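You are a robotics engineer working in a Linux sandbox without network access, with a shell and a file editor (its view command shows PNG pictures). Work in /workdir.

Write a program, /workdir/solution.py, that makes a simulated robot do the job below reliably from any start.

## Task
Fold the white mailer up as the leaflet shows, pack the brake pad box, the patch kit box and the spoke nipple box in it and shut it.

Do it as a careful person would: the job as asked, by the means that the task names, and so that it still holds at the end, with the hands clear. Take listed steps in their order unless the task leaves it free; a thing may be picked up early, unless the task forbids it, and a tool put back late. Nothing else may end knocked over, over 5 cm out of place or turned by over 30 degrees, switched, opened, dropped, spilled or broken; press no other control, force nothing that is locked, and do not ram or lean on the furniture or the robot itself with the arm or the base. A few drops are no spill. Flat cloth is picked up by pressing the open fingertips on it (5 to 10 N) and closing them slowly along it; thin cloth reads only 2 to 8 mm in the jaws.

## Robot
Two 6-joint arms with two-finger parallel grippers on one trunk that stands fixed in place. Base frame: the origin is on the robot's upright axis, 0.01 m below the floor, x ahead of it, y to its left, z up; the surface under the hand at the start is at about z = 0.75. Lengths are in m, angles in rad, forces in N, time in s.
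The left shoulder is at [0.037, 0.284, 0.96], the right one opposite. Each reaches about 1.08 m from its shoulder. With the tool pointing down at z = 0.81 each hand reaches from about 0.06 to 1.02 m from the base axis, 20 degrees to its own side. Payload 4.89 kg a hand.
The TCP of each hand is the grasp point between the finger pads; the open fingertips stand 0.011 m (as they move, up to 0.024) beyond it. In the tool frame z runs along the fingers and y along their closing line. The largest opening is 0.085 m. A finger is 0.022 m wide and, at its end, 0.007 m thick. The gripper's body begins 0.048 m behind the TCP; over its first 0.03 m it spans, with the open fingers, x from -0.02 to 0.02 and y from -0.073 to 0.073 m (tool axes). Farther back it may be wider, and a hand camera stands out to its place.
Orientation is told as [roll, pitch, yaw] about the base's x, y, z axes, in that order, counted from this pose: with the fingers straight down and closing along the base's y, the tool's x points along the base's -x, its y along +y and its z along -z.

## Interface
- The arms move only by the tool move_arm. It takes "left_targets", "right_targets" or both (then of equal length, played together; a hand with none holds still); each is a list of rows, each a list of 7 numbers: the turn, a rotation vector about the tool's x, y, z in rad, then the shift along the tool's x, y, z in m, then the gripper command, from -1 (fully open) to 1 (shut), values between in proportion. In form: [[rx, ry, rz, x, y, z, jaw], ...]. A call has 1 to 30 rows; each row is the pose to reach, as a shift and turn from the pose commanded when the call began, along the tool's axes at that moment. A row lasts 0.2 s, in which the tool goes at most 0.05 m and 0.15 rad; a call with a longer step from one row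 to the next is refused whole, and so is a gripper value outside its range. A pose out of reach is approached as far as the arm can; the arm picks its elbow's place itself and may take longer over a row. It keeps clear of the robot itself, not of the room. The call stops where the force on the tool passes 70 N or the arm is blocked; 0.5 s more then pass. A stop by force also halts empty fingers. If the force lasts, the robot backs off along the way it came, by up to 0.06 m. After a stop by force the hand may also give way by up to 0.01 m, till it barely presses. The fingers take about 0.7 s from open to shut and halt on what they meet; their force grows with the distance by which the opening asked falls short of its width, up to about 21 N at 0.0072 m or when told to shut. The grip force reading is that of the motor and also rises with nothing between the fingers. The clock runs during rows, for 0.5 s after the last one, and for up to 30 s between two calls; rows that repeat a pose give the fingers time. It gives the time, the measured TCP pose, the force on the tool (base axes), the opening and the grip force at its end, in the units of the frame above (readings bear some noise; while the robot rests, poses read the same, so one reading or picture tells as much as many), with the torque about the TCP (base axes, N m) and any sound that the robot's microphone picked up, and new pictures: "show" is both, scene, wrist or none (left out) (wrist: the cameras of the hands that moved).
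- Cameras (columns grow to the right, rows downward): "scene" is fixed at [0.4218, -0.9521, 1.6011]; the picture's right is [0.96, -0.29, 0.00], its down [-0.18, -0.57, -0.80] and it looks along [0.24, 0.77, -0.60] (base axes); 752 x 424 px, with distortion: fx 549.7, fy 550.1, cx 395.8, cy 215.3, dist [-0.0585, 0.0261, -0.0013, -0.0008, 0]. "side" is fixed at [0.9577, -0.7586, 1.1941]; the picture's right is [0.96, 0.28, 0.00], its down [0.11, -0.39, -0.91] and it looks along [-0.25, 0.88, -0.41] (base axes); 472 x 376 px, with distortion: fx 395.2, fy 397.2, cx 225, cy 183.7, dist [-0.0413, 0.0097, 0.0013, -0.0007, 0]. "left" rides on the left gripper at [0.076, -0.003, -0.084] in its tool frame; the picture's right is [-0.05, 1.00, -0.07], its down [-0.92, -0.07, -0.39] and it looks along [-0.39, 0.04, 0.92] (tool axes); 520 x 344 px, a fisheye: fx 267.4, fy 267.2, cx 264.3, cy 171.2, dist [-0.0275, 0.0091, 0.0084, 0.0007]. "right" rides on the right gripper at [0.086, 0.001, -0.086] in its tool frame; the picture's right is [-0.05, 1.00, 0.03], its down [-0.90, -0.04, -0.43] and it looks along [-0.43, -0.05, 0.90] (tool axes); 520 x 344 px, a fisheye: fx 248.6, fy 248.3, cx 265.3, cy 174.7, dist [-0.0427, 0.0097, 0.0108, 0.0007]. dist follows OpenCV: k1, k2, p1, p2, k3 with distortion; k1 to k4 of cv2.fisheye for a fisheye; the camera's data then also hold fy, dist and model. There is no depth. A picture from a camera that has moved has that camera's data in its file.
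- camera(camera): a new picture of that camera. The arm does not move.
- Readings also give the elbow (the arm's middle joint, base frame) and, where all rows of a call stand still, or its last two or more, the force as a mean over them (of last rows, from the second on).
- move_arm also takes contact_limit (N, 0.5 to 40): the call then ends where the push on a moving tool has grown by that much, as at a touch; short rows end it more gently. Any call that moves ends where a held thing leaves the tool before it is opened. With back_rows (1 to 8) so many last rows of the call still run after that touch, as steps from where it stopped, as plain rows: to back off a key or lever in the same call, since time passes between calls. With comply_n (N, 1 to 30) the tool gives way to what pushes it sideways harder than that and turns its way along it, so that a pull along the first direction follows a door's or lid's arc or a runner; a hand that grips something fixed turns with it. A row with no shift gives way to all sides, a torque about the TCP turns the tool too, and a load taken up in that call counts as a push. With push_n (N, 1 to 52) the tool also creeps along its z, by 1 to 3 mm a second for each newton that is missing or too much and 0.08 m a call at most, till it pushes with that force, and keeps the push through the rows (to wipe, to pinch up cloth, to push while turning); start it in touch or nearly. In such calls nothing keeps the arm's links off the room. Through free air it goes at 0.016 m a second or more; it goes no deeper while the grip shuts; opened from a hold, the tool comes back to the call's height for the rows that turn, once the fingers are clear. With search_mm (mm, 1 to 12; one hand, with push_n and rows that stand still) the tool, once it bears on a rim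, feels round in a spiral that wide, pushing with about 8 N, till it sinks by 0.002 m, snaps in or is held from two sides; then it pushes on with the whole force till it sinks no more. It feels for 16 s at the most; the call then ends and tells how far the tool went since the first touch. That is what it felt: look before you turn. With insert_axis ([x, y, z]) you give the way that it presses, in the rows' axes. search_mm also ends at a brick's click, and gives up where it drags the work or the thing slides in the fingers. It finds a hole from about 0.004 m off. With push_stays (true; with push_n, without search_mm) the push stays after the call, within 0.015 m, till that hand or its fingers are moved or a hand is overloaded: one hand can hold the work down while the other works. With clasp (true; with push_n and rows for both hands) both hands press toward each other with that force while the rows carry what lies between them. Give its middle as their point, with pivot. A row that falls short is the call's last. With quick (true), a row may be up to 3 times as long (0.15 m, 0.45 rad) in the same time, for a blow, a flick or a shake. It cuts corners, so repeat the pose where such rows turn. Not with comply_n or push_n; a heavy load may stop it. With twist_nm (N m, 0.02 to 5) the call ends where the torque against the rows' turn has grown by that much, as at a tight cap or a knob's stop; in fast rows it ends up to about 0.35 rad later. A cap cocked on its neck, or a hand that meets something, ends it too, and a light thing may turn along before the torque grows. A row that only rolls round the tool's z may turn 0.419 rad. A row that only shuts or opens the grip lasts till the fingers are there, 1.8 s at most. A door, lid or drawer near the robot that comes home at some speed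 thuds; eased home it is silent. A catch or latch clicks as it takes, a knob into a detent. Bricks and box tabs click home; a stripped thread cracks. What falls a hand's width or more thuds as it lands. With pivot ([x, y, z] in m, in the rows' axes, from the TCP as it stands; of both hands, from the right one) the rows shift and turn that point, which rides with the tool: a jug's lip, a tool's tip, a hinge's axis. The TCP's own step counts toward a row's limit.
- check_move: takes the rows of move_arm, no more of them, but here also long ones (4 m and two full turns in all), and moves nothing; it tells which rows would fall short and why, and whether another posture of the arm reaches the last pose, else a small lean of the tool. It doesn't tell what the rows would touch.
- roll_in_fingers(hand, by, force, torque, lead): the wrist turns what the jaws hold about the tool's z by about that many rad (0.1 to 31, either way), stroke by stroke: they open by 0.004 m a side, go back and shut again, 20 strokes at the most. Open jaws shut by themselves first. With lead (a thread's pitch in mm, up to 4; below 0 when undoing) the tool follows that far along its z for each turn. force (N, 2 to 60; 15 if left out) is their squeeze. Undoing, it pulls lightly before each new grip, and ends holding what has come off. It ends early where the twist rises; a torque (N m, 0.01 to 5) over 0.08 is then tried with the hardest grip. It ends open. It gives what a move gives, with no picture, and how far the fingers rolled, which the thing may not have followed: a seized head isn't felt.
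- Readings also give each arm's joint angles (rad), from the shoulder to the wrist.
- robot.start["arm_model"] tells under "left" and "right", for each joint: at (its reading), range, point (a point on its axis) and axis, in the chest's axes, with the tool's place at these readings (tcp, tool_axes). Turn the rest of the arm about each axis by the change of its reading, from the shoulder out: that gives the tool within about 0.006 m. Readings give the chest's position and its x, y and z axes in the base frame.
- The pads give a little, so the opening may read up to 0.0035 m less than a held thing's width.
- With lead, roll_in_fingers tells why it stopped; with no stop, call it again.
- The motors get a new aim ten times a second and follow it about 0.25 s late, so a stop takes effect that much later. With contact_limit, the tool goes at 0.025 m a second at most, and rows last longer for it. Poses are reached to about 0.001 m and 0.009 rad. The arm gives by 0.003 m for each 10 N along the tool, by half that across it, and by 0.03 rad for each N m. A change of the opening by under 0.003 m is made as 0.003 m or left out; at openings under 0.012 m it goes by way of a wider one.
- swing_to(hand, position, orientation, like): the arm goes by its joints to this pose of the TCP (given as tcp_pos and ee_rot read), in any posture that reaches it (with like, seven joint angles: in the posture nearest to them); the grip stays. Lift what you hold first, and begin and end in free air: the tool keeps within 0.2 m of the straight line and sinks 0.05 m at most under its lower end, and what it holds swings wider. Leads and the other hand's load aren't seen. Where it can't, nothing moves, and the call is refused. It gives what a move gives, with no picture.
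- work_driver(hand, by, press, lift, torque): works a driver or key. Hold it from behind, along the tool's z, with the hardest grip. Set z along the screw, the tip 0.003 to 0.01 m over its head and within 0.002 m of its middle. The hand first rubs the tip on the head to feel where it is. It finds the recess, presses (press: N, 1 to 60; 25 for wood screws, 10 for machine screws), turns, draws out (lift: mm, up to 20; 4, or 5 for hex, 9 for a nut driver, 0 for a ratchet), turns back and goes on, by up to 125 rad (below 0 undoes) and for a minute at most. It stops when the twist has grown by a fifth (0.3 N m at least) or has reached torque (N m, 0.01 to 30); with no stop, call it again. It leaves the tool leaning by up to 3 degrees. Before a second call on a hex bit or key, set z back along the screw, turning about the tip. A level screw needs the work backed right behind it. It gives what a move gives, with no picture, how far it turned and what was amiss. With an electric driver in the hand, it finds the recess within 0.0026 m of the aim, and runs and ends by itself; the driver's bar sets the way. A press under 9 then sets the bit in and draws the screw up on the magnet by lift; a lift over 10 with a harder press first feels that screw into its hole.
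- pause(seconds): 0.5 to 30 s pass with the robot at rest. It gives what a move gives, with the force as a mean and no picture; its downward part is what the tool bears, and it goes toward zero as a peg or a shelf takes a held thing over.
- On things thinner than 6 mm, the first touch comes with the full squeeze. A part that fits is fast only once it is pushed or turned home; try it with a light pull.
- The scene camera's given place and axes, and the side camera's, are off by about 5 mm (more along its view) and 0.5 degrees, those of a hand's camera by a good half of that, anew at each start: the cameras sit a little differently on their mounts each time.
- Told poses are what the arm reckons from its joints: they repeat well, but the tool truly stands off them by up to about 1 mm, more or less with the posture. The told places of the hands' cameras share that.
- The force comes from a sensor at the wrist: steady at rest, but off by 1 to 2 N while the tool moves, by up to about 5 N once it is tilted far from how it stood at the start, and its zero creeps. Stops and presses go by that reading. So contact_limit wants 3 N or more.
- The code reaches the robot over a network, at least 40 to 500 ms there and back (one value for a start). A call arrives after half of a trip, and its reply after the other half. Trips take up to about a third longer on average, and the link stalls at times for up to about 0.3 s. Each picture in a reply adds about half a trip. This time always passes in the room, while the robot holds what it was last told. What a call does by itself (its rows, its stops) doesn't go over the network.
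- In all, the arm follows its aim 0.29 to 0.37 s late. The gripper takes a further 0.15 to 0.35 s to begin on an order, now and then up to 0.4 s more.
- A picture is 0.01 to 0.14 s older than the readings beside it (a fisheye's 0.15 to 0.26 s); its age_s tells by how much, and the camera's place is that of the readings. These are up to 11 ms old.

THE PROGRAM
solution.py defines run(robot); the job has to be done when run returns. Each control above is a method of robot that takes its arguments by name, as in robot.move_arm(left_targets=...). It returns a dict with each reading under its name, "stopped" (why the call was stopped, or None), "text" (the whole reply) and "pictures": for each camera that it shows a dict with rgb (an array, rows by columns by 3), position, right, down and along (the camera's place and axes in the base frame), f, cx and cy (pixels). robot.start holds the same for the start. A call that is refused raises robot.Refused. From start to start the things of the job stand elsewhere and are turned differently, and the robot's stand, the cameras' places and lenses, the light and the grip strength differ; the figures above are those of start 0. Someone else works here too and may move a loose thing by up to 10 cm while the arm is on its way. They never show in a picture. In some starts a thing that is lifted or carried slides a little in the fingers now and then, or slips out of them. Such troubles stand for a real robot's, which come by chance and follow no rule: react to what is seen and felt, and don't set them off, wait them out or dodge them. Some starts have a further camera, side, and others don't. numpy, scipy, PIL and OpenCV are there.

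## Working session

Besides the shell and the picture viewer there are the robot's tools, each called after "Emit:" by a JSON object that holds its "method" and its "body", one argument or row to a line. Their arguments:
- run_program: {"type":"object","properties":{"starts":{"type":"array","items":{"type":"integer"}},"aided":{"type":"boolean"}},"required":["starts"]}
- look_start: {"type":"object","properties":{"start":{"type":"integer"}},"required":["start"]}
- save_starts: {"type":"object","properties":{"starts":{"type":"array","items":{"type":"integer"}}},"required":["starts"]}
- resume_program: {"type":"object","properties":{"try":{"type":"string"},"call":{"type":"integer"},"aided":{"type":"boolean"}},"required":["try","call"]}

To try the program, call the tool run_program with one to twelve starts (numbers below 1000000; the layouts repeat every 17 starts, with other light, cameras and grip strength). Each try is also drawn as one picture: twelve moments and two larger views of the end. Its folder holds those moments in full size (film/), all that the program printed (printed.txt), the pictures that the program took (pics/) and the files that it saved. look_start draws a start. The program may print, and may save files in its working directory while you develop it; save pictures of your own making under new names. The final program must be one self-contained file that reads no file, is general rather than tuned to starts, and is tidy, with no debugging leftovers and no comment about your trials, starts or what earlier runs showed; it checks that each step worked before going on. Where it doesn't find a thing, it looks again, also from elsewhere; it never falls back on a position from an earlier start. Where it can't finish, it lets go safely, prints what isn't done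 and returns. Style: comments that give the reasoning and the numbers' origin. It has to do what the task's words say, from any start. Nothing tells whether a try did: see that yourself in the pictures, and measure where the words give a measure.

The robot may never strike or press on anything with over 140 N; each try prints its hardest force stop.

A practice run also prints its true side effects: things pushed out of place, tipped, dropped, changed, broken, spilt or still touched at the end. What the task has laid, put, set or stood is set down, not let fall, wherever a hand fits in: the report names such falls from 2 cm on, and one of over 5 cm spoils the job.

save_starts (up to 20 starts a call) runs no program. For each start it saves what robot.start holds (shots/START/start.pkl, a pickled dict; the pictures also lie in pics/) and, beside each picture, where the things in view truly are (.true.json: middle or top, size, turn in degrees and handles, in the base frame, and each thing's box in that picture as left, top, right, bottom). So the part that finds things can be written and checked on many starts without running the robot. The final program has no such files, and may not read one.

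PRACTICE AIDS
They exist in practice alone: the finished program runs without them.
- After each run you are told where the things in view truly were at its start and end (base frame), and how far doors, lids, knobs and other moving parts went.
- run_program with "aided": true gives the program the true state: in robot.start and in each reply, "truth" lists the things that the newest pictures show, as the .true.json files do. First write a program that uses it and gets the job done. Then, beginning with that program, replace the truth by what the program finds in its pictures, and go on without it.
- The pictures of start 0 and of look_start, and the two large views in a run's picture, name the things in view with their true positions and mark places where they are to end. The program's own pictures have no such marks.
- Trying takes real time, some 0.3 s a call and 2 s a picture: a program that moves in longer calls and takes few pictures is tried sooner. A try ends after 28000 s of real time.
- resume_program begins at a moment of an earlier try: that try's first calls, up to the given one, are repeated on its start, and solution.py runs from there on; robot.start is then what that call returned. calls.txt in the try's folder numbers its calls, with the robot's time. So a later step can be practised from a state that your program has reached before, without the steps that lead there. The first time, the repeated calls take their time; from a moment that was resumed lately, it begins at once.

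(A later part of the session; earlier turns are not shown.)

```bash
cd /workdir && ls && wc -l src/*.py && cat src/d_job.py
```

```text
__pycache__
base.py
base2.py
camlib.py
dv.py
e.py
e1.py
ed.py
eq.py
fake.py
harness.py
kin.py
last.sh
lastpics.py
lb.py
lg
mk.py
mk.sh
mkx.py
old
p1.py
p2.py
pics
reach0.py
runs
shots
show.py
sm.py
solution.py
src
start0
steps.py
t1.py
t10.py
t11.py
t12.py
t13.py
t14.py
t15.py
t16.py
t17.py
t18.py
t19.py
t2.py
t20.py
t21.py
t22.py
t3.py
t4.py
t5.py
t6.py
t7.py
t8.py
t9.py
v
v.png
x0.txt
x1.txt
x2.txt
x3.txt
x4.txt
x5.txt
x6.txt
x7.txt
x9.txt
xa.txt
xb.txt
xc.txt
  164 src/a_geom.py
  311 src/b_view.py
  183 src/c_arms.py
  878 src/d_job.py
 1536 total
# ---------------------------------------------------------------- the job

def insist(what, act, done, tries=5):
    """Acts until the check is met. act is told which try it is, counted from 0."""
    for attempt in range(tries):
        if done():
            return
        act(attempt)
    if not done():
        raise GiveUp(what + " didn't work")


class Bench:
    """What is known of the things on the table, and the moves that all steps share.

    Throughout, s is the side of the hand that acts, and -s that of the other one.
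    """

    def __init__(self, robot):
        self.robot, self.arms = robot, Arms(robot)
        self.mounts = {s: np.zeros(6) for s in SIDE}    # how each hand's camera is off
        self.whites = {}                                # the card's colour in each camera
        # The middle of the region in which the flat blank is looked for.
        self.mailer = {**dict.fromkeys(PANELS, 0.0), "x": 550, "y": 0, "z": 742, "yaw": 0}
        self.cartons, self.sizes = dict.fromkeys(CARTONS), dict.fromkeys(CARTONS)

    def view(self, side):
        picture = self.robot.camera(camera=SIDE[side])["pictures"][SIDE[side]]
        return View(picture, side, self.mounts[side], self.arms.blocks(side))

    def adopt(self, state):
        """Takes this as the mailer's state, and so as the frame of all further moves."""
        self.mailer = state
        # The soft pads first bear on a surface 0.8 mm below where the pictures put it.
        self.arms.origin = vec(state["x"], state["y"], state["z"] - 0.8)
        self.arms.frame = about(UP, state["yaw"])

    def on(self, panel, point, angle=None):
        """Where a point of the flat blank is now, or would be with its panel at this angle."""
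        state = {**self.mailer, "x": 0, "y": 0, "z": 0, "yaw": 0}
        if angle is not None:
            state[panel] = angle
        _, axes, origin = mailer_parts(state)[panel]
        return origin + axes @ point

    def aloft(self, point, axes):
        """A pose for looking. It goes by the robot's axes, however the mailer is turned."""
        return self.arms.frame.T @ point, self.arms.frame.T @ axes, OPEN

    def park(self, s, *way):
        """Out of the other hand's way, with the whole mailer in view."""
        self.arms.travel(s, [*way, self.aloft(vec(-40, s * 200, 190), tool(s, out=25, spin=60))])

    def look(self, s, expected=None):
        """Measures the mailer from the hand's parking place.

        expected: {panel: (least, likely, greatest angle)} for the folds just worked.
        """
        expected = expected or {}
        state = {**self.mailer, **{name: angles[1] for name, angles in expected.items()}}
        ranges = {name: angles[::2] for name, angles in expected.items()}
        self.park(s)
        views = [self.view(s)]
        fit = track_mailer(views, state, ranges)
        if fit is None:         # look again, from higher up and from another way
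            self.arms.travel(s, [self.aloft(vec(-40, s * 150, 260), tool(s, out=10, spin=30))])
            fit = track_mailer(views + [self.view(s)], state, ranges)
            self.park(s)
        if fit is None:
            raise GiveUp("the mailer can't be made out")
        self.adopt(fit)

    def find_blank(self):
        """Finds the flat blank, and uses it as a chart to calibrate both hand cameras."""
        for x in (None, 400, 550):      # from where the hands stand, then from high over the table
            if x:
                self.adopt({**self.mailer, "x": 550, "y": 0, "yaw": 0})
                for s in SIDE:
                    self.mounts[s][:] = 0
                    self.arms.travel(s, [(vec(x - 550, s * 170, 330), tool(s), OPEN)])
            views = [self.view(s) for s in SIDE]
            state = search(views, mailer_parts, self.mailer, 260, 10, span(-60, 60, 3.3))
            if self.calibrate(views, state) and self.calibrate(self.circle(), self.mailer):
                return
        raise GiveUp("the mailer can't be found")

    def circle(self):
        """Views from ways far apart, which tell a camera's error from the blank's place."""
        views = []
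        for s in SIDE:
            self.park(s)
        for s in SIDE:
            for y, spin in ((50, 110), (20, -45)):
                self.arms.travel(s, [(vec(20, s * y, 140), tool(s, spin=spin), OPEN)])
                views.append(self.view(s))
            self.park(s)
            views.append(self.view(s))
        return views

    def calibrate(self, views, state):
        """Fits the blank and the cameras' mounts together; tells whether all views agree."""
        state = refine(views, mailer_parts, state, dict(x=20, y=20, z=15, yaw=5),
                       widths=(6, 4, 2.5, 1.5, 1, 1), calibrate=True)
        parts = mailer_parts(state)
        results = [match([view], parts) for view in views]
        if quality(views, parts) < 0.3 or any(total < 0.25 * count - 10 for total, count in results):
            return False
        self.adopt(state)
        spots = np.array(list(product(span(-40, 200, 20), span(-70, 70, 20), [3])))
        for view in views:
            cells = view.cell(view.project(spots @ self.arms.frame.T + self.arms.origin))
            self.whites[view.hand] = np.median(view.rgb[cells], axis=0) + 1
        return True

    def local(self, carton):
        """A carton's x, y and turn in the mailer's frame; the turn between -90 and 90."""
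        x, y, _ = self.arms.frame.T @ (vec(carton["x"], carton["y"], 0) - self.arms.origin)
        return x, y, (carton["yaw"] - self.mailer["yaw"] + 90) % 180 - 90

    def inside(self, carton):
        x, y, _ = self.local(carton)
        return abs(x) < HALF_DEPTH and abs(y) < HALF_WIDTH - BOARD

    def level(self, point):
        """The height of what a carton at this point lies on: the mailer's floor or the table."""
        inside = point is not None and self.inside(dict(x=point[0], y=point[1], yaw=0))
        return self.mailer["z"] + BOARD * inside

    def spot(self, s, names, view=None):
        """Looks for cartons from where the hand is; tells whether all of them were seen."""
        view = view or self.view(s)
        for name in names:
            self.cartons[name] = find_carton(view, self.whites[s], name, self.level,
                                             self.cartons[name], self.sizes[name])
        return all(self.cartons[name] for name in names)

    def survey(self, names):
        """Looks over the table from one place after another until these cartons are found."""
        # The blank's side walls reach out 230 mm, so the first look is just beyond them.
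        places = list(product(((20, 290), (-20, 40), (150, 290), (-90, 290), (20, 420)), SIDE))
        while missing := [name for name in names if not self.cartons[name]]:
            if not places:
                raise GiveUp("the " + " and the ".join(missing) + " can't be found")
            (x, y), s = places.pop(0)
            pose = self.aloft(vec(x, s * y, 260), tool(s))
            if self.arms.reaches(s, [pose]):
                self.arms.travel(s, [self.arms.pose(s, 70 * UP), pose])
                self.spot(s, missing)
                self.park(s, self.aloft(vec(-40, s * 200, 260), tool(s)))

    def handy(self, poses, first):
        """The side whose arm reaches all of poses(side), the first one by preference."""
        return next((s for s in (first, -first) if self.arms.reaches(s, poses(s))), first)

    def pin(self, s, pose, force):
        """Holds the mailer down with the fingertips, from a pose just over it."""
        self.arms.go(s, [(pose[0] + 60 * UP, *pose[1:])], within=5)
        self.arms.go(s, [pose], step=20, within=5)
        self.arms.press(s, force)

    def hold_front(self, s):
        """Pinches the front wall, leaning outward to leave the room over the box free."""
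        tip, axes = vec(-57, s * 22, 38), tool(s, out=35, spin=90)
        if np.linalg.norm(self.arms.tip(s) - tip) < 5:
            return
        self.arms.go(s, [backed((tip, axes, 40), 90)], within=5)
        self.arms.go(s, [(tip, axes, 40)])
        self.arms.grip(s, 0)
        # Card that is clamped between a hard pinch and the table chatters, so lift it a little.
        self.arms.move(s, [(tip + vec(0.7, 0, 1.5), axes, 0)], hold=1)

    def hold_side(self, s):
        """Two fingertips on a side wall's outer edge hold the box and leave the lid its way.

        The hand leans out only as far as the flap needs, since slanting fingertips wedge the
        box away. The jaws are open against their stops, where they can't sway under the load.
        """
        self.pin(s, (vec(0, s * 96, 72), tool(s, out=23, spin=90), OPEN), 26)

    def let_go(self, s, gap=None):
        """Ends a hold. It rises first, so as not to drag the mailer while the arm unloads."""
        if gap:
            self.arms.grip(s, gap)
        lifted = self.arms.pose(s, 12 * UP)
        self.arms.travel(s, [lifted, backed(lifted, 45)], step=20)


class Folder(Bench):
    """Steps 2 to 5 of the leaflet: walls, ears, side walls and their rolled inner walls.

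    A crease keeps a bit over half of the angle that it was bent by. So a panel that was lifted
    to square settles at 30 to 45 degrees, which lets a finger get behind it, and a fold that
    has to stand square by itself is bent by 150 degrees or more.
    """

    def lift_edge(self, s, crease, out, radius, pad, push, force, shrink):
        """Raises a flat panel, under which no finger fits, by friction on its cut edge.

        A pad pushes the edge toward the crease and follows the edge's arc up to square.
        crease: a point of it; out: from there to the edge; push: the way the pad pushes;
        pad(point, angle): the pose that touches this point; shrink: what the panel bows by.
        """
        arms, start = self.arms, crease + radius * out - 5 * push
        # Coming from over the panel, the finger nudges aside a carton that lies in its place.
        arms.travel(s, [pad(start - 20 * out + 70 * UP)])
        arms.go(s, [pad(start + reach * out + 10 * UP) for reach in (-20, -20, -5, 6, 6, 0)], step=20)
        zero = arms.force(s)

        def height():
            return arms.tip(s)[2] - pad(start)[0][2]

        # The fingertip has to ride on the table, or it slips over the 3 mm edge.
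        if arms.feel(s, [pad(start - 1.5 * UP)], step=3, limit=3) and height() > 7:
            return arms.travel(s, [arms.pose(s, 70 * UP)])
        for _ in range(4):
            load = (arms.force(s) - zero)[2]
            if load > 1.5:
                break
            arms.move(s, [arms.pose(s, 0.35 * (load - 3) * UP)], hold=2)
        if height() < -2.5:             # beyond the table's edge, so go by the pictures
            arms.go(s, [pad(start + 0.7 * UP)], within=0.6)
        low = height()

        def bear_on():
            for _ in range(6):
                felt = arms.force(s) - zero
                missing = force + felt @ push + 0.4 * max(felt[2], 0)    # less the table's friction
                if missing < 1:
                    break
                arms.move(s, [arms.pose(s, min(3, 0.3 + missing / 2.5) * push)], hold=2)

        if arms.move(s, [arms.pose(s, 6 * push)], step=1, hold=2):      # a stop frees the holder too
            return arms.travel(s, [arms.pose(s, 70 * UP + 10 * out)])
        bear_on()
        # Leaving the table upsets the push, so it is set once more 2 mm up.
        arms.move(s, [arms.pose(s, (2 + 0.5 * max((arms.force(s) - zero)[2], 0)) * UP)], step=1, hold=2)
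        if (zero - arms.force(s)) @ push > force / 4:
            bear_on()
        first = np.degrees((height() - low) / radius)
        spoke = radius - 0.4 * force                                 # arms give 0.4 mm per N
        touch = start + arms.pose(s)[0] - pad(start)[0]
        centre = touch - spoke * (out * cos(first) + UP * sin(first))

        def arc(angle):
            length = spoke - shrink * min(1, angle / 30)
            return pad(centre + length * (out * cos(angle) + UP * sin(angle)), angle)

        arms.move(s, [arc(first + (90 - first) * k * k) for k in span(0.02, 1, 0.025)], hold=2)
        arms.move(s, [arc(a) for a in span(85, 50, 7)])              # ease it back
        away = 15 * (out * cos(50) + UP * sin(50))
        arms.travel(s, [arms.pose(s, away), arms.pose(s, away + 35 * UP)], step=15)

    @staticmethod
    def wing_pad(s, point, angle=0):
        """The open jaws, with the inner corner of the far pad at the rear edge of a wing.

        That corner slips off a stiff blank as the edge tilts. So once there is room, the pad
        dips its outer side 5 mm below the card, and then turns till that side bears instead.
        """
        dip, swing = np.interp(angle, (3, 9), (0, 14)), np.interp(angle, (9, 15), (10, 24))
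        axes = tool(s, out=dip, near=-2.5, spin=90, swing=swing)
        relief = 2 * HALF_PAD * max(sin(swing - WING_SLANT), 0) * X
        return point + relief - axes @ (-HALF_PAD, s * OPEN / 2, 0), axes, OPEN

    def lift_back(self, s, attempt):
        """The back wall comes up with the lid, which is lifted by its wing.

        The wing's rear edge is met 164.4 mm from the crease. That resists with 1 to 2.5 N
        there, which a push of 6.5 N carries by friction.
        """
        self.pin(-s, (vec(-20, s * 25, 9), tool(-s, out=30, spin=90), 0), 30)
        self.lift_edge(s, vec(HALF_DEPTH, s * 92, 0), X, 164.4, partial(self.wing_pad, s),
                       vec(-cos(WING_SLANT), -s * sin(WING_SLANT), 0), 6.5 + attempt % 3, shrink=-0.5)
        self.let_go(-s)
        self.look(s, {"back": (0, 35, 50), "lid": (-10, 1, 25)})

    def behind_front(self, s, y, angle):
        """The side of the shut fingers on the front wall's outside, 13 mm past its edge.
        They are clear of the thumb notch if y is more than 17 mm off the middle."""
        point = self.on("front", vec(-108, y, -FACE), angle) - HALF_PAD * X
        return point + (angle < 90) * 13 * vec(-cos(angle), 0, sin(angle) - 1), tool(s), 0

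    def lift_front(self, s):
        """The front wall is too short a lever for friction. So one hand tips the blank back by
        its lid, and presses it flat again with the other hand in the way of the front edge."""
        arms, back = self.arms, self.mailer["back"]

        def over(reach, angle):         # on the lid or on the floor, as they turn about the back crease
< truncated lines 364-665 >
...N, which carries its weight of 1 N several times over.

        Jaws that are asked for 1 mm less than its width drive on hard enough to crush it.
        So they creep up on it, by way of a wider opening since they make no step under 3 mm.
        """
        for gap in span(width + 2.25, width - 3.5, 0.25):
            self.arms.move(s, [self.arms.pose(s, gap=gap + 4.5)] * 3 + [self.arms.pose(s, gap=gap)], hold=2)
            if self.arms.reading[SIDE[s] + "_grip_force"] >= 2.2:
                return True
        return False

    def pick(self, s, name):
        """Takes hold of a carton, looking again from close by since it may have been moved."""
        arms = self.arms
        # Each stage has its height, and how far sideways the hand may still go on the way there.
        for height, drift in ((95, np.inf), (28, 20), (0, 6)):
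            pose = self.grasp_pose(s, name)
            if pose is None or np.linalg.norm((pose[0] - arms.tip(s))[:2]) > drift:
                return False
            if height:
                arms.go(s, [(pose[0] + height * UP, *pose[1:])], within=height / 15)
                if not self.spot(s, [name]):
                    return False
        arms.feel(s, [pose])
        size = {key: self.cartons[name][key] for key in ("length", "width")}
        held = arms.tip(s)[2] < 10 and self.squeeze(s, size["width"])
        self.sizes[name] = size if held else None
        return held

    def place(self, s, name, side, room):
        """Carries the held carton in over the side wall and sets it down by touch.

        side: LEFT, RIGHT or 0 for the middle; room: how far from the middle its inner edge
        is to lie. The hand is too wide to stand near a wall, so there it leans 20 degrees
        toward the middle and sets the carton on that edge.
        """
        arms, width = self.arms, self.cartons[name]["width"]
        tip, axes, gap = arms.pose(s)
        square = tool(s, near=np.degrees(np.arccos(min(1, -axes[2, 2]))))
        path = [(tip + 30 * UP, axes, gap)]
        if tip[0] > 0:                              # round the lid's wing
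            path += [(vec(tip[0], s * max(s * tip[1], 255), 35), axes, gap),
                     (vec(0, s * 255, 35), square, gap)]
        lean = about(X, 20 * side)
        # 3 mm behind the middle, since the flap is to come down inside the front wall.
        goal = vec(3, side * room, BOARD) + lean @ vec(0, side * width / 2, tip[2])
        path += [(vec(0, s * 160, 90), square, gap), (vec(3, 0, 90), square, gap)]
        if arms.move(s, path, step=25, hold=1, laden=True):     # it slipped: lower what may be left
            arms.feel(s, [arms.pose(s, (tip - arms.tip(s)) * UP)])
            return
        arms.anchor(s)
        arms.move(s, [(goal + 80 * UP, lean @ square, gap)])
        arms.feel(s, [(goal - 1.5 * UP, lean @ square, gap)], limit=3.5)
        if arms.tip(s)[2] > goal[2] + 22:           # caught on a wall: back to the table for a new hold
            arms.move(s, [(goal + 80 * UP, lean @ square, gap)] + path[::-1], step=25)
            arms.feel(s, [(tip, axes, gap)])

    def release(self, s):
        """Opens the jaws just enough to come free, and rises."""
        arms = self.arms
        arms.grip(s, min(arms.pose(s)[2] + 7, OPEN))
        rise = max(98 - arms.pose(s)[0][2], 0) * UP
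        arms.travel(s, [arms.pose(s, 0.2 * rise), arms.pose(s, rise)], step=15)

    def shove(self, s, name, goal):
        """Slides a carton to an x and y, with the shut fingers pressing lightly on its top."""
        arms, carton, axes = self.arms, self.cartons[name], tool(s, near=8)
        x, y, _ = self.local(carton)
        top = vec(x, y - 6 * np.sign(y), carton["z"] + carton["height"] - self.mailer["z"])
        arms.go(s, [(top + 110 * UP, axes, 0)] * 4 + [(top + 8 * UP, axes, 0)])
        arms.feel(s, [(top - 5 * UP, axes, 0)], step=1, limit=3.5)
        arms.move(s, [arms.pose(s, vec(goal[0] - x, goal[1] - y, 0))], step=3, hold=1)
        arms.travel(s, [arms.pose(s, 90 * UP), arms.pose(s, 110 * UP, OPEN)])

    def clearing(self, s, name):
        """A place near a carton that leaves the fingers more room."""
        place, obstacles = vec(*self.local(self.cartons[name])[:2]), self.obstacles(name)[:, :2]
        return max((place + 40 * vec(cos(angle), sin(angle)) for angle in range(0, 360, 20)),
                   key=lambda p: min(np.linalg.norm(obstacles - p, axis=1).min(), 90)
                   - 0.2 * np.linalg.norm(p - (0, s * 250)))

    def fetch(self, name, side, room):
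        """Brings one carton into the tray, whatever happens to it on the way."""
        s = None
        for _ in range(9):      # each round begins with where the carton was last seen
            self.survey([name])
            carton = self.cartons[name]
            nearer = LEFT if self.local(carton)[1] > 0 else RIGHT
            if s and (s != nearer or self.inside(carton)):
                self.park(s)
            if self.inside(carton):
                return
            s = nearer
            if self.grasp_pose(s, name) is None:
                self.shove(s, name, self.clearing(s, name))
            else:
                if self.pick(s, name):
                    self.place(s, name, side, room)
                self.release(s)
            over_tray = np.abs(self.arms.tip(s)[:2]).max() < 90
            if not (self.inspect if over_tray else self.spot)(s, [name]):
                self.park(s)
        raise GiveUp(f"packing the {name} didn't work")

    def in_the_way(self, carton, side, room):
        """Whether a carton lies where the flap, a wing or the last carton has to come down.
        The limits give the flap 3 mm of play, and the wings 1 mm."""
        x, y, _ = self.outline(carton_parts(carton)).T
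        return x.min() < -49 or np.abs(y).max() > 79.5 or (side and (side * y).min() < room - 4)

    def pack(self):
        # The outer two leave room for the last carton, and for a finger to open on either side.
        room = list(self.cartons.values())[-1]["width"] / 2 + FINGER + 4.5
        for name, side in zip(CARTONS, (LEFT, RIGHT, 0)):
            self.fetch(name, side, room)
            s = side or RIGHT
            for _ in range(2):
                carton = self.cartons[name]
                if carton and self.in_the_way(carton, side, room):
                    self.hold_side(-s)
                    self.shove(s, name, (3, side * (room - 1 + carton["width"] / 2)))
                    self.let_go(-s)
                    self.park(-s)
                    self.inspect(s, [name])
                    self.park(s)


class Shutter(Bench):
    """Steps 6 and 7 of the leaflet: wings and flap bent, lid shut with the flap inside."""

    @staticmethod
    def on_lid(opening, point):
        """A point given from the lid's hinge, x out of its top and z along it, with the lid
        open by this angle."""
        return vec(HALF_DEPTH + 0.5, 0, WALL + FACE) + about(Y, opening - 90) @ point

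    def opening(self):
        """The lid's angle against the level."""
        return 180 - self.mailer["back"] - self.mailer["lid"]

    def flap_grip(self, s, opening, angle, gap=0):
        """Jaws astride the flap that is bent by this angle, the tips 15 mm from its crease."""
        tip = self.on_lid(opening, vec(0, s * 25, LID) + about(Y, -angle) @ (15 * UP))
        return tip, about(Y, opening - 90 - angle) @ tool(s, out=30, spin=90), gap

    def bend_flap(self, s):
        """Bends the flap by 120 degrees only: its spring against the front wall is all that
        keeps the lid shut. The lid tips back meanwhile to keep the wrist off the table."""
        arms, opening = self.arms, self.opening()
        start = self.flap_grip(s, opening, self.mailer["flap"], 40)
        arms.go(s, [arms.pose(s, 90 * UP), backed(start, 75)], within=5)
        arms.go(s, [start])
        arms.grip(s, 0)
        arms.move(s, [self.flap_grip(s, opening + (128 - opening) * a / 120, a)
                      for a in span(self.mailer["flap"], 120, 7)], hold=3)
        arms.move(s, [self.flap_grip(s, 128 - 38 * k, 120 - 54 * k) for k in span(0, 1, 0.12)])
        arms.grip(s, 30)
        arms.travel(s, [backed(arms.pose(s), 65)])
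        self.look(s, {"lid": (-30, -8, 10), "flap": (0, 63, 90)})

    def bend_wing(self, s, attempt):
        """Turns a wing inward by its tip, then folds it onto the lid between the jaws."""
        arms, name = self.arms, SIDE[s] + " wing"
        lid = about(Y, self.opening() - 90)
        crease = self.on_lid(self.opening(), vec(0, s * HALF_LID, 48))
        out, inward, axes, gap = s * Y, -lid[:, 0], lid @ tool(s, out=62, spin=90), 42

        def way(angle):
            return out * cos(angle) + inward * sin(angle)

        def pinching(angle, gap=0):     # the tips 15 mm from the crease
            return crease + 15 * way(angle), about(np.cross(out, inward), angle) @ axes, gap

        def pushing(angle):             # the back of the front finger on the wing's outside
            touch = crease + 42 * way(angle) - FACE * way(angle + 90)
            return touch - (gap / 2 + FINGER) * inward + 5 * out, axes, gap

        def astride(depth, gap):        # the rear finger stays on the lid's outside
            return crease - depth * out + (gap / 2 - 3) * inward, axes, gap

        arms.travel(s, [(vec(40, s * 220, 200), tool(s, out=50, spin=90), 40)])
        if self.mailer[name] < 30:
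            arms.go(s, [backed(pinching(0, 40), 75), pinching(0, 40)])
            arms.grip(s, 0)
            arms.move(s, [pinching(a) for a in span(0, 85, 7)], hold=2)
            arms.move(s, [pinching(a) for a in span(85, 48, 7)])
            arms.grip(s, 30)
            arms.travel(s, [backed(pinching(48, 30), 65)])
        arms.go(s, [backed(pushing(20), 30), pushing(25)])
        arms.move(s, [pushing(a) for a in span(30, 95, 7)])
        # A last gap of 15 mm bends it by 163 degrees, from which it springs back to square.
        arms.move(s, [astride(*p) for p in ((15, 40), (28, 36), (36, 26), (38, 15 - 3.5 * attempt))],
                  step=5, hold=4)
        # The jaws open wider than the wing is long, or it wedges between them like a barb.
        arms.move(s, [astride(38, 72)], step=4, hold=1)
        arms.travel(s, [backed(arms.pose(s), 90)], step=10)
        self.look(s, {"lid": (-30, self.mailer["lid"], 10), name: (0, 91, 108)})

    def pressing(self, s, opening, setback, near=-6, gap=62):
        """Open jaws with the rear fingertip on the lid, this far back from its front edge."""
        point = self.on_lid(opening, vec(FACE, 0, LID - setback))
        return point - gap / 2 * vec(cos(near), 0, sin(near)), tool(s, near=near, spin=90), gap

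    def close_lid(self, s):
        """Forks the corner of lid and flap with open jaws. The rear finger lowers the lid, and
        the front one tucks the flap under, so that its tip clears the front wall."""
        arms, gap = self.arms, 52

        def pressing(opening, setback, near=0, gap=gap):
            return self.pressing(s, opening, setback, near, gap)

        def forking(opening, angle):    # the front finger 28 mm down the flap
            across, _, along = about(Y, -angle) @ vec(FACE, 0, 28) - FACE * X
            slant = np.degrees(np.arcsin(-across / gap))
            return pressing(opening, gap * cos(slant) - along, slant - opening)

        opening = self.opening()
        start = pressing(opening + 5, 13, gap=OPEN)
        arms.go(s, [arms.pose(s, 70 * UP), backed(start, 90), start])
        arms.move(s, [pressing(a, np.interp(a, (38, 85), (26, 13)), np.interp(a, (38, 70), (-9, 0)), OPEN)
                      for a in span(opening, 38, 5)])
        arms.move(s, [pressing(38, 26, -9, g) for g in span(OPEN, gap, 1.5)], hold=2)
        # The tip passes the wall with the lid 31 degrees open, if bent by more than 106.
        arms.move(s, [forking(38, a) for a in span(self.mailer["flap"], 116, 4)])
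        arms.move(s, [forking(a, np.interp(a, (19, 26), (108, 116))) for a in span(38, 19, 2)])
        # The rear finger stays at its spot, for a sliding one would drag the box along.
        setback = 50.6
        arms.move(s, [pressing(19, setback, near, 59 - near / 2) for near in span(14, -6, 4)])
        self.press_lid(s, 19, setback, force=8)

    def press_lid(self, s, opening, setback, force):
        """Presses the lid home by touch, lets its crease settle, and leaves it gently."""
        self.arms.feel(s, [self.pressing(s, a, setback) for a in span(opening, -6, 1.5)], limit=force)
        self.arms.wait(5)
        self.arms.travel(s, [self.arms.pose(s, 12 * UP)], step=2)
        self.arms.travel(s, [self.arms.pose(s, 70 * UP)], step=15)

    def shut_lid(self, s, attempt):
        self.hold_side(-s)
        opening = self.opening()
        if opening > 30:
            self.close_lid(s)
        else:                           # the flap is inside already
            start = self.pressing(s, opening + 8, 12)
            self.arms.go(s, [backed(start, 70), start])
            self.press_lid(s, opening + 8, 12, 8 + 4 * attempt)
        self.let_go(-s)
        self.park(-s)
        self.look(s, {"lid": (-6, 90, 93), "flap": (5, 88, 110)})

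    def shut(self):
        def flap_poses(s):
            return [backed(self.flap_grip(s, 100, 0), 75), self.flap_grip(s, 128, 120),
                    backed(self.flap_grip(s, 90, 66), 65)]

        first = self.handy(flap_poses, LEFT)
        for s in (first, -first):
            self.hold_front(-s)
            self.look(s, {"lid": (-30, self.mailer["lid"], 15)})
            insist("bending the flap", lambda _: self.bend_flap(s), lambda: self.mailer["flap"] > 45)
            insist(f"bending the {SIDE[s]} wing", lambda attempt: self.bend_wing(s, attempt),
                   lambda: self.mailer[SIDE[s] + " wing"] > 83)
            self.let_go(-s, 35)
            self.look(-s)
        s = self.handy(lambda s: [(vec(45, s * 25, 250), tool(s, spin=90), OPEN)], LEFT)
        insist("shutting the lid", lambda attempt: self.shut_lid(s, attempt), lambda: self.opening() < 3)


class Job(Folder, Packer, Shutter):
    def withdraw(self):
        """Lets go of everything and raises both hands."""
        for s in SIDE:
            self.arms.anchor(s)
            self.arms.grip(s, min(self.arms.gap(s) + 15, OPEN))
            self.arms.feel(s, [backed(self.arms.pose(s), 100)], limit=20)


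def run(robot):
    job = Job(robot)
    steps = [("finding the mailer", job.find_blank), ("folding it", job.fold_tray),
             ("packing it", job.pack), ("shutting it", job.shut)]
    for index, (_, step) in enumerate(steps):
        try:
            step()
        except (GiveUp, robot.Refused) as reason:
            print(f"Stopped, because {reason}. Not done:", ", ".join(name for name, _ in steps[index:]))
            job.withdraw()
            return
    print("The mailer is folded, packed and shut.")
```

```bash
cd /workdir && sed -n 245,560p src/d_job.py
```

```text
            length = spoke - shrink * min(1, angle / 30)
            return pad(centre + length * (out * cos(angle) + UP * sin(angle)), angle)

        arms.move(s, [arc(first + (90 - first) * k * k) for k in span(0.02, 1, 0.025)], hold=2)
        arms.move(s, [arc(a) for a in span(85, 50, 7)])              # ease it back
        away = 15 * (out * cos(50) + UP * sin(50))
        arms.travel(s, [arms.pose(s, away), arms.pose(s, away + 35 * UP)], step=15)

    @staticmethod
    def wing_pad(s, point, angle=0):
        """The open jaws, with the inner corner of the far pad at the rear edge of a wing.

        That corner slips off a stiff blank as the edge tilts. So once there is room, the pad
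        dips its outer side 5 mm below the card, and then turns till that side bears instead.
        """
        dip, swing = np.interp(angle, (3, 9), (0, 14)), np.interp(angle, (9, 15), (10, 24))
        axes = tool(s, out=dip, near=-2.5, spin=90, swing=swing)
        relief = 2 * HALF_PAD * max(sin(swing - WING_SLANT), 0) * X
        return point + relief - axes @ (-HALF_PAD, s * OPEN / 2, 0), axes, OPEN

    def lift_back(self, s, attempt):
        """The back wall comes up with the lid, which is lifted by its wing.

        The wing's rear edge is met 164.4 mm from the crease. That resists with 1 to 2.5 N
        there, which a push of 6.5 N carries by friction.
        """
        self.pin(-s, (vec(-20, s * 25, 9), tool(-s, out=30, spin=90), 0), 30)
        self.lift_edge(s, vec(HALF_DEPTH, s * 92, 0), X, 164.4, partial(self.wing_pad, s),
                       vec(-cos(WING_SLANT), -s * sin(WING_SLANT), 0), 6.5 + attempt % 3, shrink=-0.5)
        self.let_go(-s)
        self.look(s, {"back": (0, 35, 50), "lid": (-10, 1, 25)})

    def behind_front(self, s, y, angle):
        """The side of the shut fingers on the front wall's outside, 13 mm past its edge.
        They are clear of the thumb notch if y is more than 17 mm off the middle."""
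        point = self.on("front", vec(-108, y, -FACE), angle) - HALF_PAD * X
        return point + (angle < 90) * 13 * vec(-cos(angle), 0, sin(angle) - 1), tool(s), 0

    def lift_front(self, s):
        """The front wall is too short a lever for friction. So one hand tips the blank back by
        its lid, and presses it flat again with the other hand in the way of the front edge."""
        arms, back = self.arms, self.mailer["back"]

        def over(reach, angle):         # on the lid or on the floor, as they turn about the back crease
            tip = vec(HALF_DEPTH + reach * cos(angle), s * 30, 9 + abs(reach) * sin(angle))
            return tip, tool(-s, out=30, near=12 * (reach > 0), spin=90), 0

        def behind(angle, height=-2):   # a little low, since the blank slides back a bit
            return backed(self.behind_front(s, s * 45, angle), height)

        tipping = [over(90, a) for a in span(back + 12, 6, 2)]
        arms.go(-s, [backed(tipping[0], 60), tipping[0]], within=3)
        arms.move(-s, tipping, hold=2)
        tip, axes, gap = behind(back + 18, 20)
        arms.travel(s, [(tip + vec(-25, s * 25, 130), axes, gap)])
        arms.go(s, [(tip + x * X, axes, gap) for x in (-25, -25, 0)], step=20)
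        # Pressing close to the crease takes some 17 N, which also keeps the blank from sliding.
        arms.move(-s, tipping[::-2] + [over(-30, a) for a in (70, *span(back + 8, 3, 3))])
        # The edge sinks by a pad's length. The finger follows it in steps that are too
        # small to pull the floor away from under the other hand.
        for height in (13, 6, -2):
            arms.move(s, [behind(back + 18, height)], step=4)
            arms.move(-s, [arms.pose(-s, -2 * UP)])
        arms.press(-s, 30)
        arms.move(s, [behind(a) for a in span(back + 18, 90, 5)], hold=2)
        arms.move(s, [behind(a) for a in span(85, 35, 7)])
        arms.travel(s, [arms.pose(s, 70 * UP)])
        self.let_go(-s)
        self.look(s, {"front": (0, 43, 60), "back": (10, back, 45)})

    @staticmethod
    def bent_ears(wall):
        """An overbent wall's ears meet the flat side walls, which bend them outward."""
        return {f"{side} {wall} ear": (-24, -11, 0) for side in SIDE.values()}

    def overbend_back(self, s):
        """Bends the back wall forward to 155 degrees, with the upright lid as a connecting rod."""
        arms, axes = self.arms, tool(s, spin=90)

        def behind(angle):      # the far pad reaches 13 mm past the wing's rear edge
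            edge = vec(HALF_DEPTH + 163 * cos(angle) + FACE * sin(angle), s * 110, 163 * sin(angle))
            return edge - vec(OPEN / 2, 0, 13.5 + FACE * cos(angle)), axes, OPEN

        def rod(wall, lid=90, gap=0):   # astride the middle of the wing, 70 mm up the lid
            tip = vec(HALF_DEPTH + WALL * cos(wall) + 70 * cos(lid), s * 110,
                      FACE + WALL * sin(wall) + 70 * sin(lid))
            return tip, tool(s, near=lid - 90, spin=90), gap

        # The lid makes up 0.6 of the way to that edge. Begin 7 degrees short of it.
        first = self.mailer["back"] + 0.6 * self.mailer["lid"] - 7
        arms.go(s, [backed(behind(first), 110), behind(first)], within=3)
        arms.move(s, [behind(a) for a in span(first, 90, 5)])
        arms.move(s, [arms.pose(s, -12 * UP), (rod(90)[0] - 8 * X, axes, 22)], step=6, hold=1)
        arms.move(s, [rod(90)], step=3, hold=3)
        arms.move(s, [rod(a) for a in (*span(95, 135, 5), *span(137, 155, 2))])
        arms.wait(12)           # the crease creeps while it is held
        # The lid was bent backward meanwhile: a nod forward leaves it leaning just off the box.
        arms.move(s, [rod(a) for a in span(150, 90, 7)] + [rod(90, 100)], hold=2)
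        arms.move(s, [rod(90, 85)] + [rod(90, 85, gap) for gap in span(0, 60, 8)], hold=2)
        arms.travel(s, [arms.pose(s, 50 * UP), arms.pose(s, vec(-60, s * 50, 55))])
        self.look(s, {"back": (60, 86, 100), "lid": (-30, -7, 15), **self.bent_ears("back")})

    def overbend_front(self, s):
        """Pushes the front wall over until its ears meet the side walls, and holds it there."""
        behind = partial(self.behind_front, s, -s * 23)     # near the holder, so as not to turn the blank
        first = max(self.mailer["front"] - 18, 18)
        start = (behind(first)[0] - 3 * X, tool(s), 0)
        self.arms.go(s, [backed(start, 90), start], within=3)
        self.arms.move(s, [behind(a) for a in (*span(first, 135, 7.5), *span(138, 150, 3))])
        self.arms.wait(15)
        self.arms.travel(s, [behind(a) for a in span(140, 60, 10)] + [backed(behind(60), 70)])
        self.look(s, {"front": (40, 85, 100), **self.bent_ears("front")})

    def raise_walls(self):
        """Step 2. The hand on whose side the lid lies does the work, if it reaches."""
        def rear_poses(s):
            return [self.wing_pad(s, vec(230, s * 94, z), angle) for z, angle in ((70, 0), (0, 0), (40, 15))]

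        m = self.mailer
        s = self.handy(rear_poses, LEFT if m["y"] + 175 * sin(m["yaw"]) > 0 else RIGHT)
        insist("lifting the back wall", lambda attempt: self.lift_back(s, attempt),
               lambda: self.mailer["back"] > 24, tries=8)
        insist("lifting the front wall", lambda _: self.lift_front(s), lambda: self.mailer["front"] > 25)
        # The holder moves out to a side wall, for the two walls now sweep over the floor.
        self.pin(-s, (vec(0, -s * 162, 9), tool(-s, out=25, spin=90), OPEN), 40)
        insist("raising the back wall", lambda _: self.overbend_back(s), lambda: self.mailer["back"] > 76)
        insist("raising the front wall", lambda _: self.overbend_front(s), lambda: self.mailer["front"] > 72)
        self.let_go(-s)
        self.park(-s)

    def square_up(self):
        """Slides the mailer, clear of the cartons, to where the hands can lean out on both
        sides of it: square to the robot and 520 mm or more ahead of it. It goes back by
        140 mm at most, which is still well inside where its lid lay."""
        self.survey(list(CARTONS))
        points = np.vstack([edges_of(carton_parts(carton))[0] for carton in self.cartons.values()])
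        now = vec(self.mailer["x"], self.mailer["y"], self.mailer["yaw"])

        def cost(path):         # 58 by 230 mm is half of what the floor and flat side walls cover
            rooms = [(np.abs((points - vec(x, y, 0)) @ about(UP, yaw))[:, :2] - (58, 230)).max(1).min()
                     for x, y, yaw in path]
            x, y, yaw = path[-1]
            return abs(x - 520) + 0.3 * abs(y) + 4 * abs(yaw) + 2 * sum(max(20 - room, 0) for room in rooms)

        # The powers let the sideways shift and the turn come before or after the shift back.
        path = min(([now + k ** vec(1, *powers) * change for k in span(0.1, 1, 0.1)]
                    for change in product(span(0, 140, 20), span(-80, 80, 20), span(0, -now[2], 8))
                    for powers in product((0.4, 2), repeat=2)), key=cost)
        self.arms.travel(LEFT, [self.arms.pose(LEFT, 80 * UP)])
        self.hold_front(RIGHT)
        hold, places = self.arms.pose(RIGHT), []
        for x, y, yaw in path:
            self.adopt({**self.mailer, "x": x, "y": y, "yaw": yaw})
            places.append(self.arms.to_base(*hold))
        self.arms.move(RIGHT, [self.arms.to_mailer(*place) for place in places], step=8, hold=1)

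    def fold_ear(self, s, end, attempt):
        """Sweeps an ear inward with the side of the shut fingers, 38 mm from its crease."""
        name = f"{SIDE[s]} {END[end]} ear"

        def behind(angle):
            height = 18 if end == BACK else 35      # low at the back, to pass under the wing
            point = vec(end * (HALF_DEPTH + height), s * 128, -FACE - HALF_PAD)
            tip = self.on(name, point, angle) - FACE * UP
            # Under the lid's wing the hand leans out, and swings round to the front as it goes.
            share = np.clip((angle - 25) / 125, 0, 1)
            return tip, tool(s, 40 - 20 * share, 0, 90, 90 * share) if end == BACK else tool(s), 0

        if end == BACK:
            start = (behind(0)[0] + 25 * X, *behind(0)[1:])
            self.arms.go(s, [backed(start, 130), start], within=3)
        else:
            self.arms.go(s, [backed(behind(-20), 70), behind(-20)], within=3)
        self.arms.move(s, [behind(a) for a in span(-10, 160 + 4 * attempt, 10)], hold=10)
        self.arms.move(s, [behind(a) for a in span(150, 60, 10)])
        self.arms.travel(s, [backed(behind(60), 85)])
        self.look(s, {**self.leaning(), name: (0, 87, 110)})

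    def leaning(self):
        """How the back wall and the lid may stand after a push."""
        return {"back": (62, self.mailer["back"], 95), "lid": (-25, self.mailer["lid"], 20)}

    def fold_ears(self, s):
        """Step 3, on one side. The rising side wall takes an ear the last few degrees."""
        for end in END:
            name = f"{SIDE[s]} {END[end]} ear"
            insist("folding the " + name, lambda attempt: self.fold_ear(s, end, attempt),
                   lambda: self.mailer[name] > 74)

    @staticmethod
    def side_angles(s, outer, top, inner):
        return {f"{SIDE[s]} outer": outer, f"{SIDE[s]} top": top, f"{SIDE[s]} inner": inner}

    def lift_side(self, s):
        """Step 4 begins at the inner wall's cut edge, 134.4 mm from the floor's crease."""
        def pad(point, _=0):            # the side of the shut fingers
            return point + HALF_PAD * s * Y, tool(s, spin=90), 0

        def lift(attempt):
            self.lift_edge(s, vec(0, s * HALF_WIDTH, 0), s * Y, 134.4, pad, -s * Y, 5 + attempt, shrink=1.5)
            self.look(s, self.side_angles(s, (0, 36, 57), (0, 7, 30), (0, 1, 9)))

        insist(f"lifting the {SIDE[s]} wall", lift, lambda: self.mailer[f"{SIDE[s]} outer"] > 20)

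    def erect_back(self, s):
        """Pushes the back wall upright by the lid's wing: a leaning wall lifts its ears, and
        the side walls can't roll over them."""
        def behind(x, z):
            return vec(x - OPEN / 2, s * 110, z), tool(s, spin=90), OPEN

        def push(attempt):
            x, _, z = self.on("lid", vec(215, 0, 0))       # level with the wing's upper edge
            self.arms.go(s, [behind(x + 22, 200), behind(x + 22, min(z - 14, 140))], within=5)
            self.arms.move(s, [behind(48 - 5 * attempt, 140)], step=10, hold=5 + 20 * attempt)
            self.arms.move(s, [behind(95, 140)], step=5)
            self.arms.travel(s, [behind(95, 200)])
            self.mailer["back"] = 85
            self.look(s, self.leaning())

        insist("setting the back wall upright", push, lambda: self.mailer["back"] > 83.5)

    def roll_side(self, s):
        """Stands a side wall up and rolls its inner wall over the ears, between open jaws."""
        arms, gap = self.arms, 52

        def inner_finger_at(y, z):      # its back pushes the wall's outer face
            return vec(-3, s * (y + FINGER + gap / 2), z), tool(s), gap

        def raising(angle):             # 13 mm past the cut edge, while all three panels are in line
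            return inner_finger_at(HALF_WIDTH + FACE + 138 * cos(angle), 134 * sin(angle) - 13.5)

        def tipping(angle):             # 47 mm up the inner wall; two creases share the bend
            return inner_finger_at(HALF_WIDTH - 6.9 * sin(angle / 2) - 47 * sin(angle) + FACE * cos(angle),
                                   66.4 + 6.9 * cos(angle / 2) + 47 * cos(angle) + FACE * sin(angle))

        def astride(z, gap):            # the outer finger runs just clear of the wall's top
            lean = min(6, 0.35 * (gap - 10))
            return vec(-3, s * (94 - 0.4 * gap + (68 - z) * sin(lean)), z), tool(s, out=-lean), gap

        def cradling(angle):            # astride a wall that leans outward
            hinge, axes = vec(0, s * HALF_WIDTH, FACE), tool(s, out=90 - angle)
            return hinge + axes @ tool(s).T @ (astride(60, gap)[0] - hinge), axes, gap

        outer, top, inner = (self.mailer[name] for name in self.side_angles(s, 0, 0, 0))
        if top + inner < 45:
            path = [raising(a) for a in span(outer - 6, 90, 5)] + [tipping(a) for a in span(0, 90, 7.5)]
        else:                           # it has sprung back, and is bent over already
            path = [cradling(a) for a in span(outer - 5, 90, 5)]
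        arms.go(s, [backed(path[0], 110), path[0]], within=3)
        arms.move(s, path, hold=2)
        # The jaws sink astride the wall and close on the way. They lean inward, so that the
        # inner finger lifts the wall as it comes: its tabs would jam on the floor otherwise.
        for _ in range(3):
            if not arms.feel(s, [astride(*p) for p in ((60, 52), (35, 51), (22, 46), (13, 38))], 4, 18):
                arms.move(s, [astride(15 - 0.05 * g, g) for g in span(38, 10, 1.5)], hold=2)
                arms.grip(s, 0)
            if rolled := arms.gap(s) < 13:
                arms.grip(s, 30)
                break
            # Up before open, so that the wall's edge can't wedge itself against a pad.
            arms.move(s, [astride(z, g) for z, g in ((22, 30), (35, 42)) if z > arms.tip(s)[2]]
                      + [astride(60, 52)], step=4)
        arms.go(s, [arms.pose(s, 80 * UP)], within=5)
        return rolled

    def seat_side(self, s):
        """Presses on the wall's top, 68 mm up, until both tabs click into the floor's slots."""
        arms = self.arms
        arms.go(s, [(vec(-3, s * 87, 80), tool(s), 0)] * 4)
        for z in (59, 55, 51):          # about 20, 30 and 40 N
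            arms.move(s, [(vec(-3, s * 87, z), tool(s), 0)], step=2, hold=3)
            if arms.heard.count("click") >= 2:
                break
        arms.travel(s, [arms.pose(s, 50 * UP)])

    def latched(self, s):
        """A side wall stays upright and doubled over only if its tabs hold it."""
        outer, top, inner = (self.mailer[name] for name in self.side_angles(s, 0, 0, 0))
        return outer > 85 and top + inner > 165

    def close_side(self, s):
        """The rest of step 4, and step 5, on one side."""
        def roll(_):
            self.erect_back(s)
            self.arms.heard = ""
            if self.roll_side(s):
                self.seat_side(s)
            if "click" in self.arms.heard:
                angles = self.side_angles(s, (75, 90, 93), (87, 90, 93), (87, 90, 93))
            else:
                angles = self.side_angles(s, (30, 52, 93), (0, 40, 93), (0, 55, 99))
            self.look(s, {**angles, **self.leaning()})

        insist(f"rolling the {SIDE[s]} wall in", roll, lambda: self.latched(s))

    def fold_tray(self):
        """While one hand works on its own side, the other one holds the front wall."""
        self.raise_walls()
        self.square_up()
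        for s, steps in ((LEFT, [self.fold_ears]), (RIGHT, [self.fold_ears, self.lift_side]),
                         (LEFT, [self.lift_side, self.close_side]), (RIGHT, [self.close_side])):
            self.hold_front(-s)
            self.look(s, {"front": (84, 90, 96), **self.leaning()})
            for step in steps:
                step(s)
            self.let_go(-s, 35)
            self.look(-s, {"front": (70, 88, 96), **self.leaning()})


class Packer(Bench):
    """Sets the cartons side by side on the floor, lengthwise from front to back."""

    def outline(self, parts):
        """Points on the parts' edges, in the mailer's frame."""
        return (edges_of(parts)[0] - self.arms.origin) @ self.arms.frame
```

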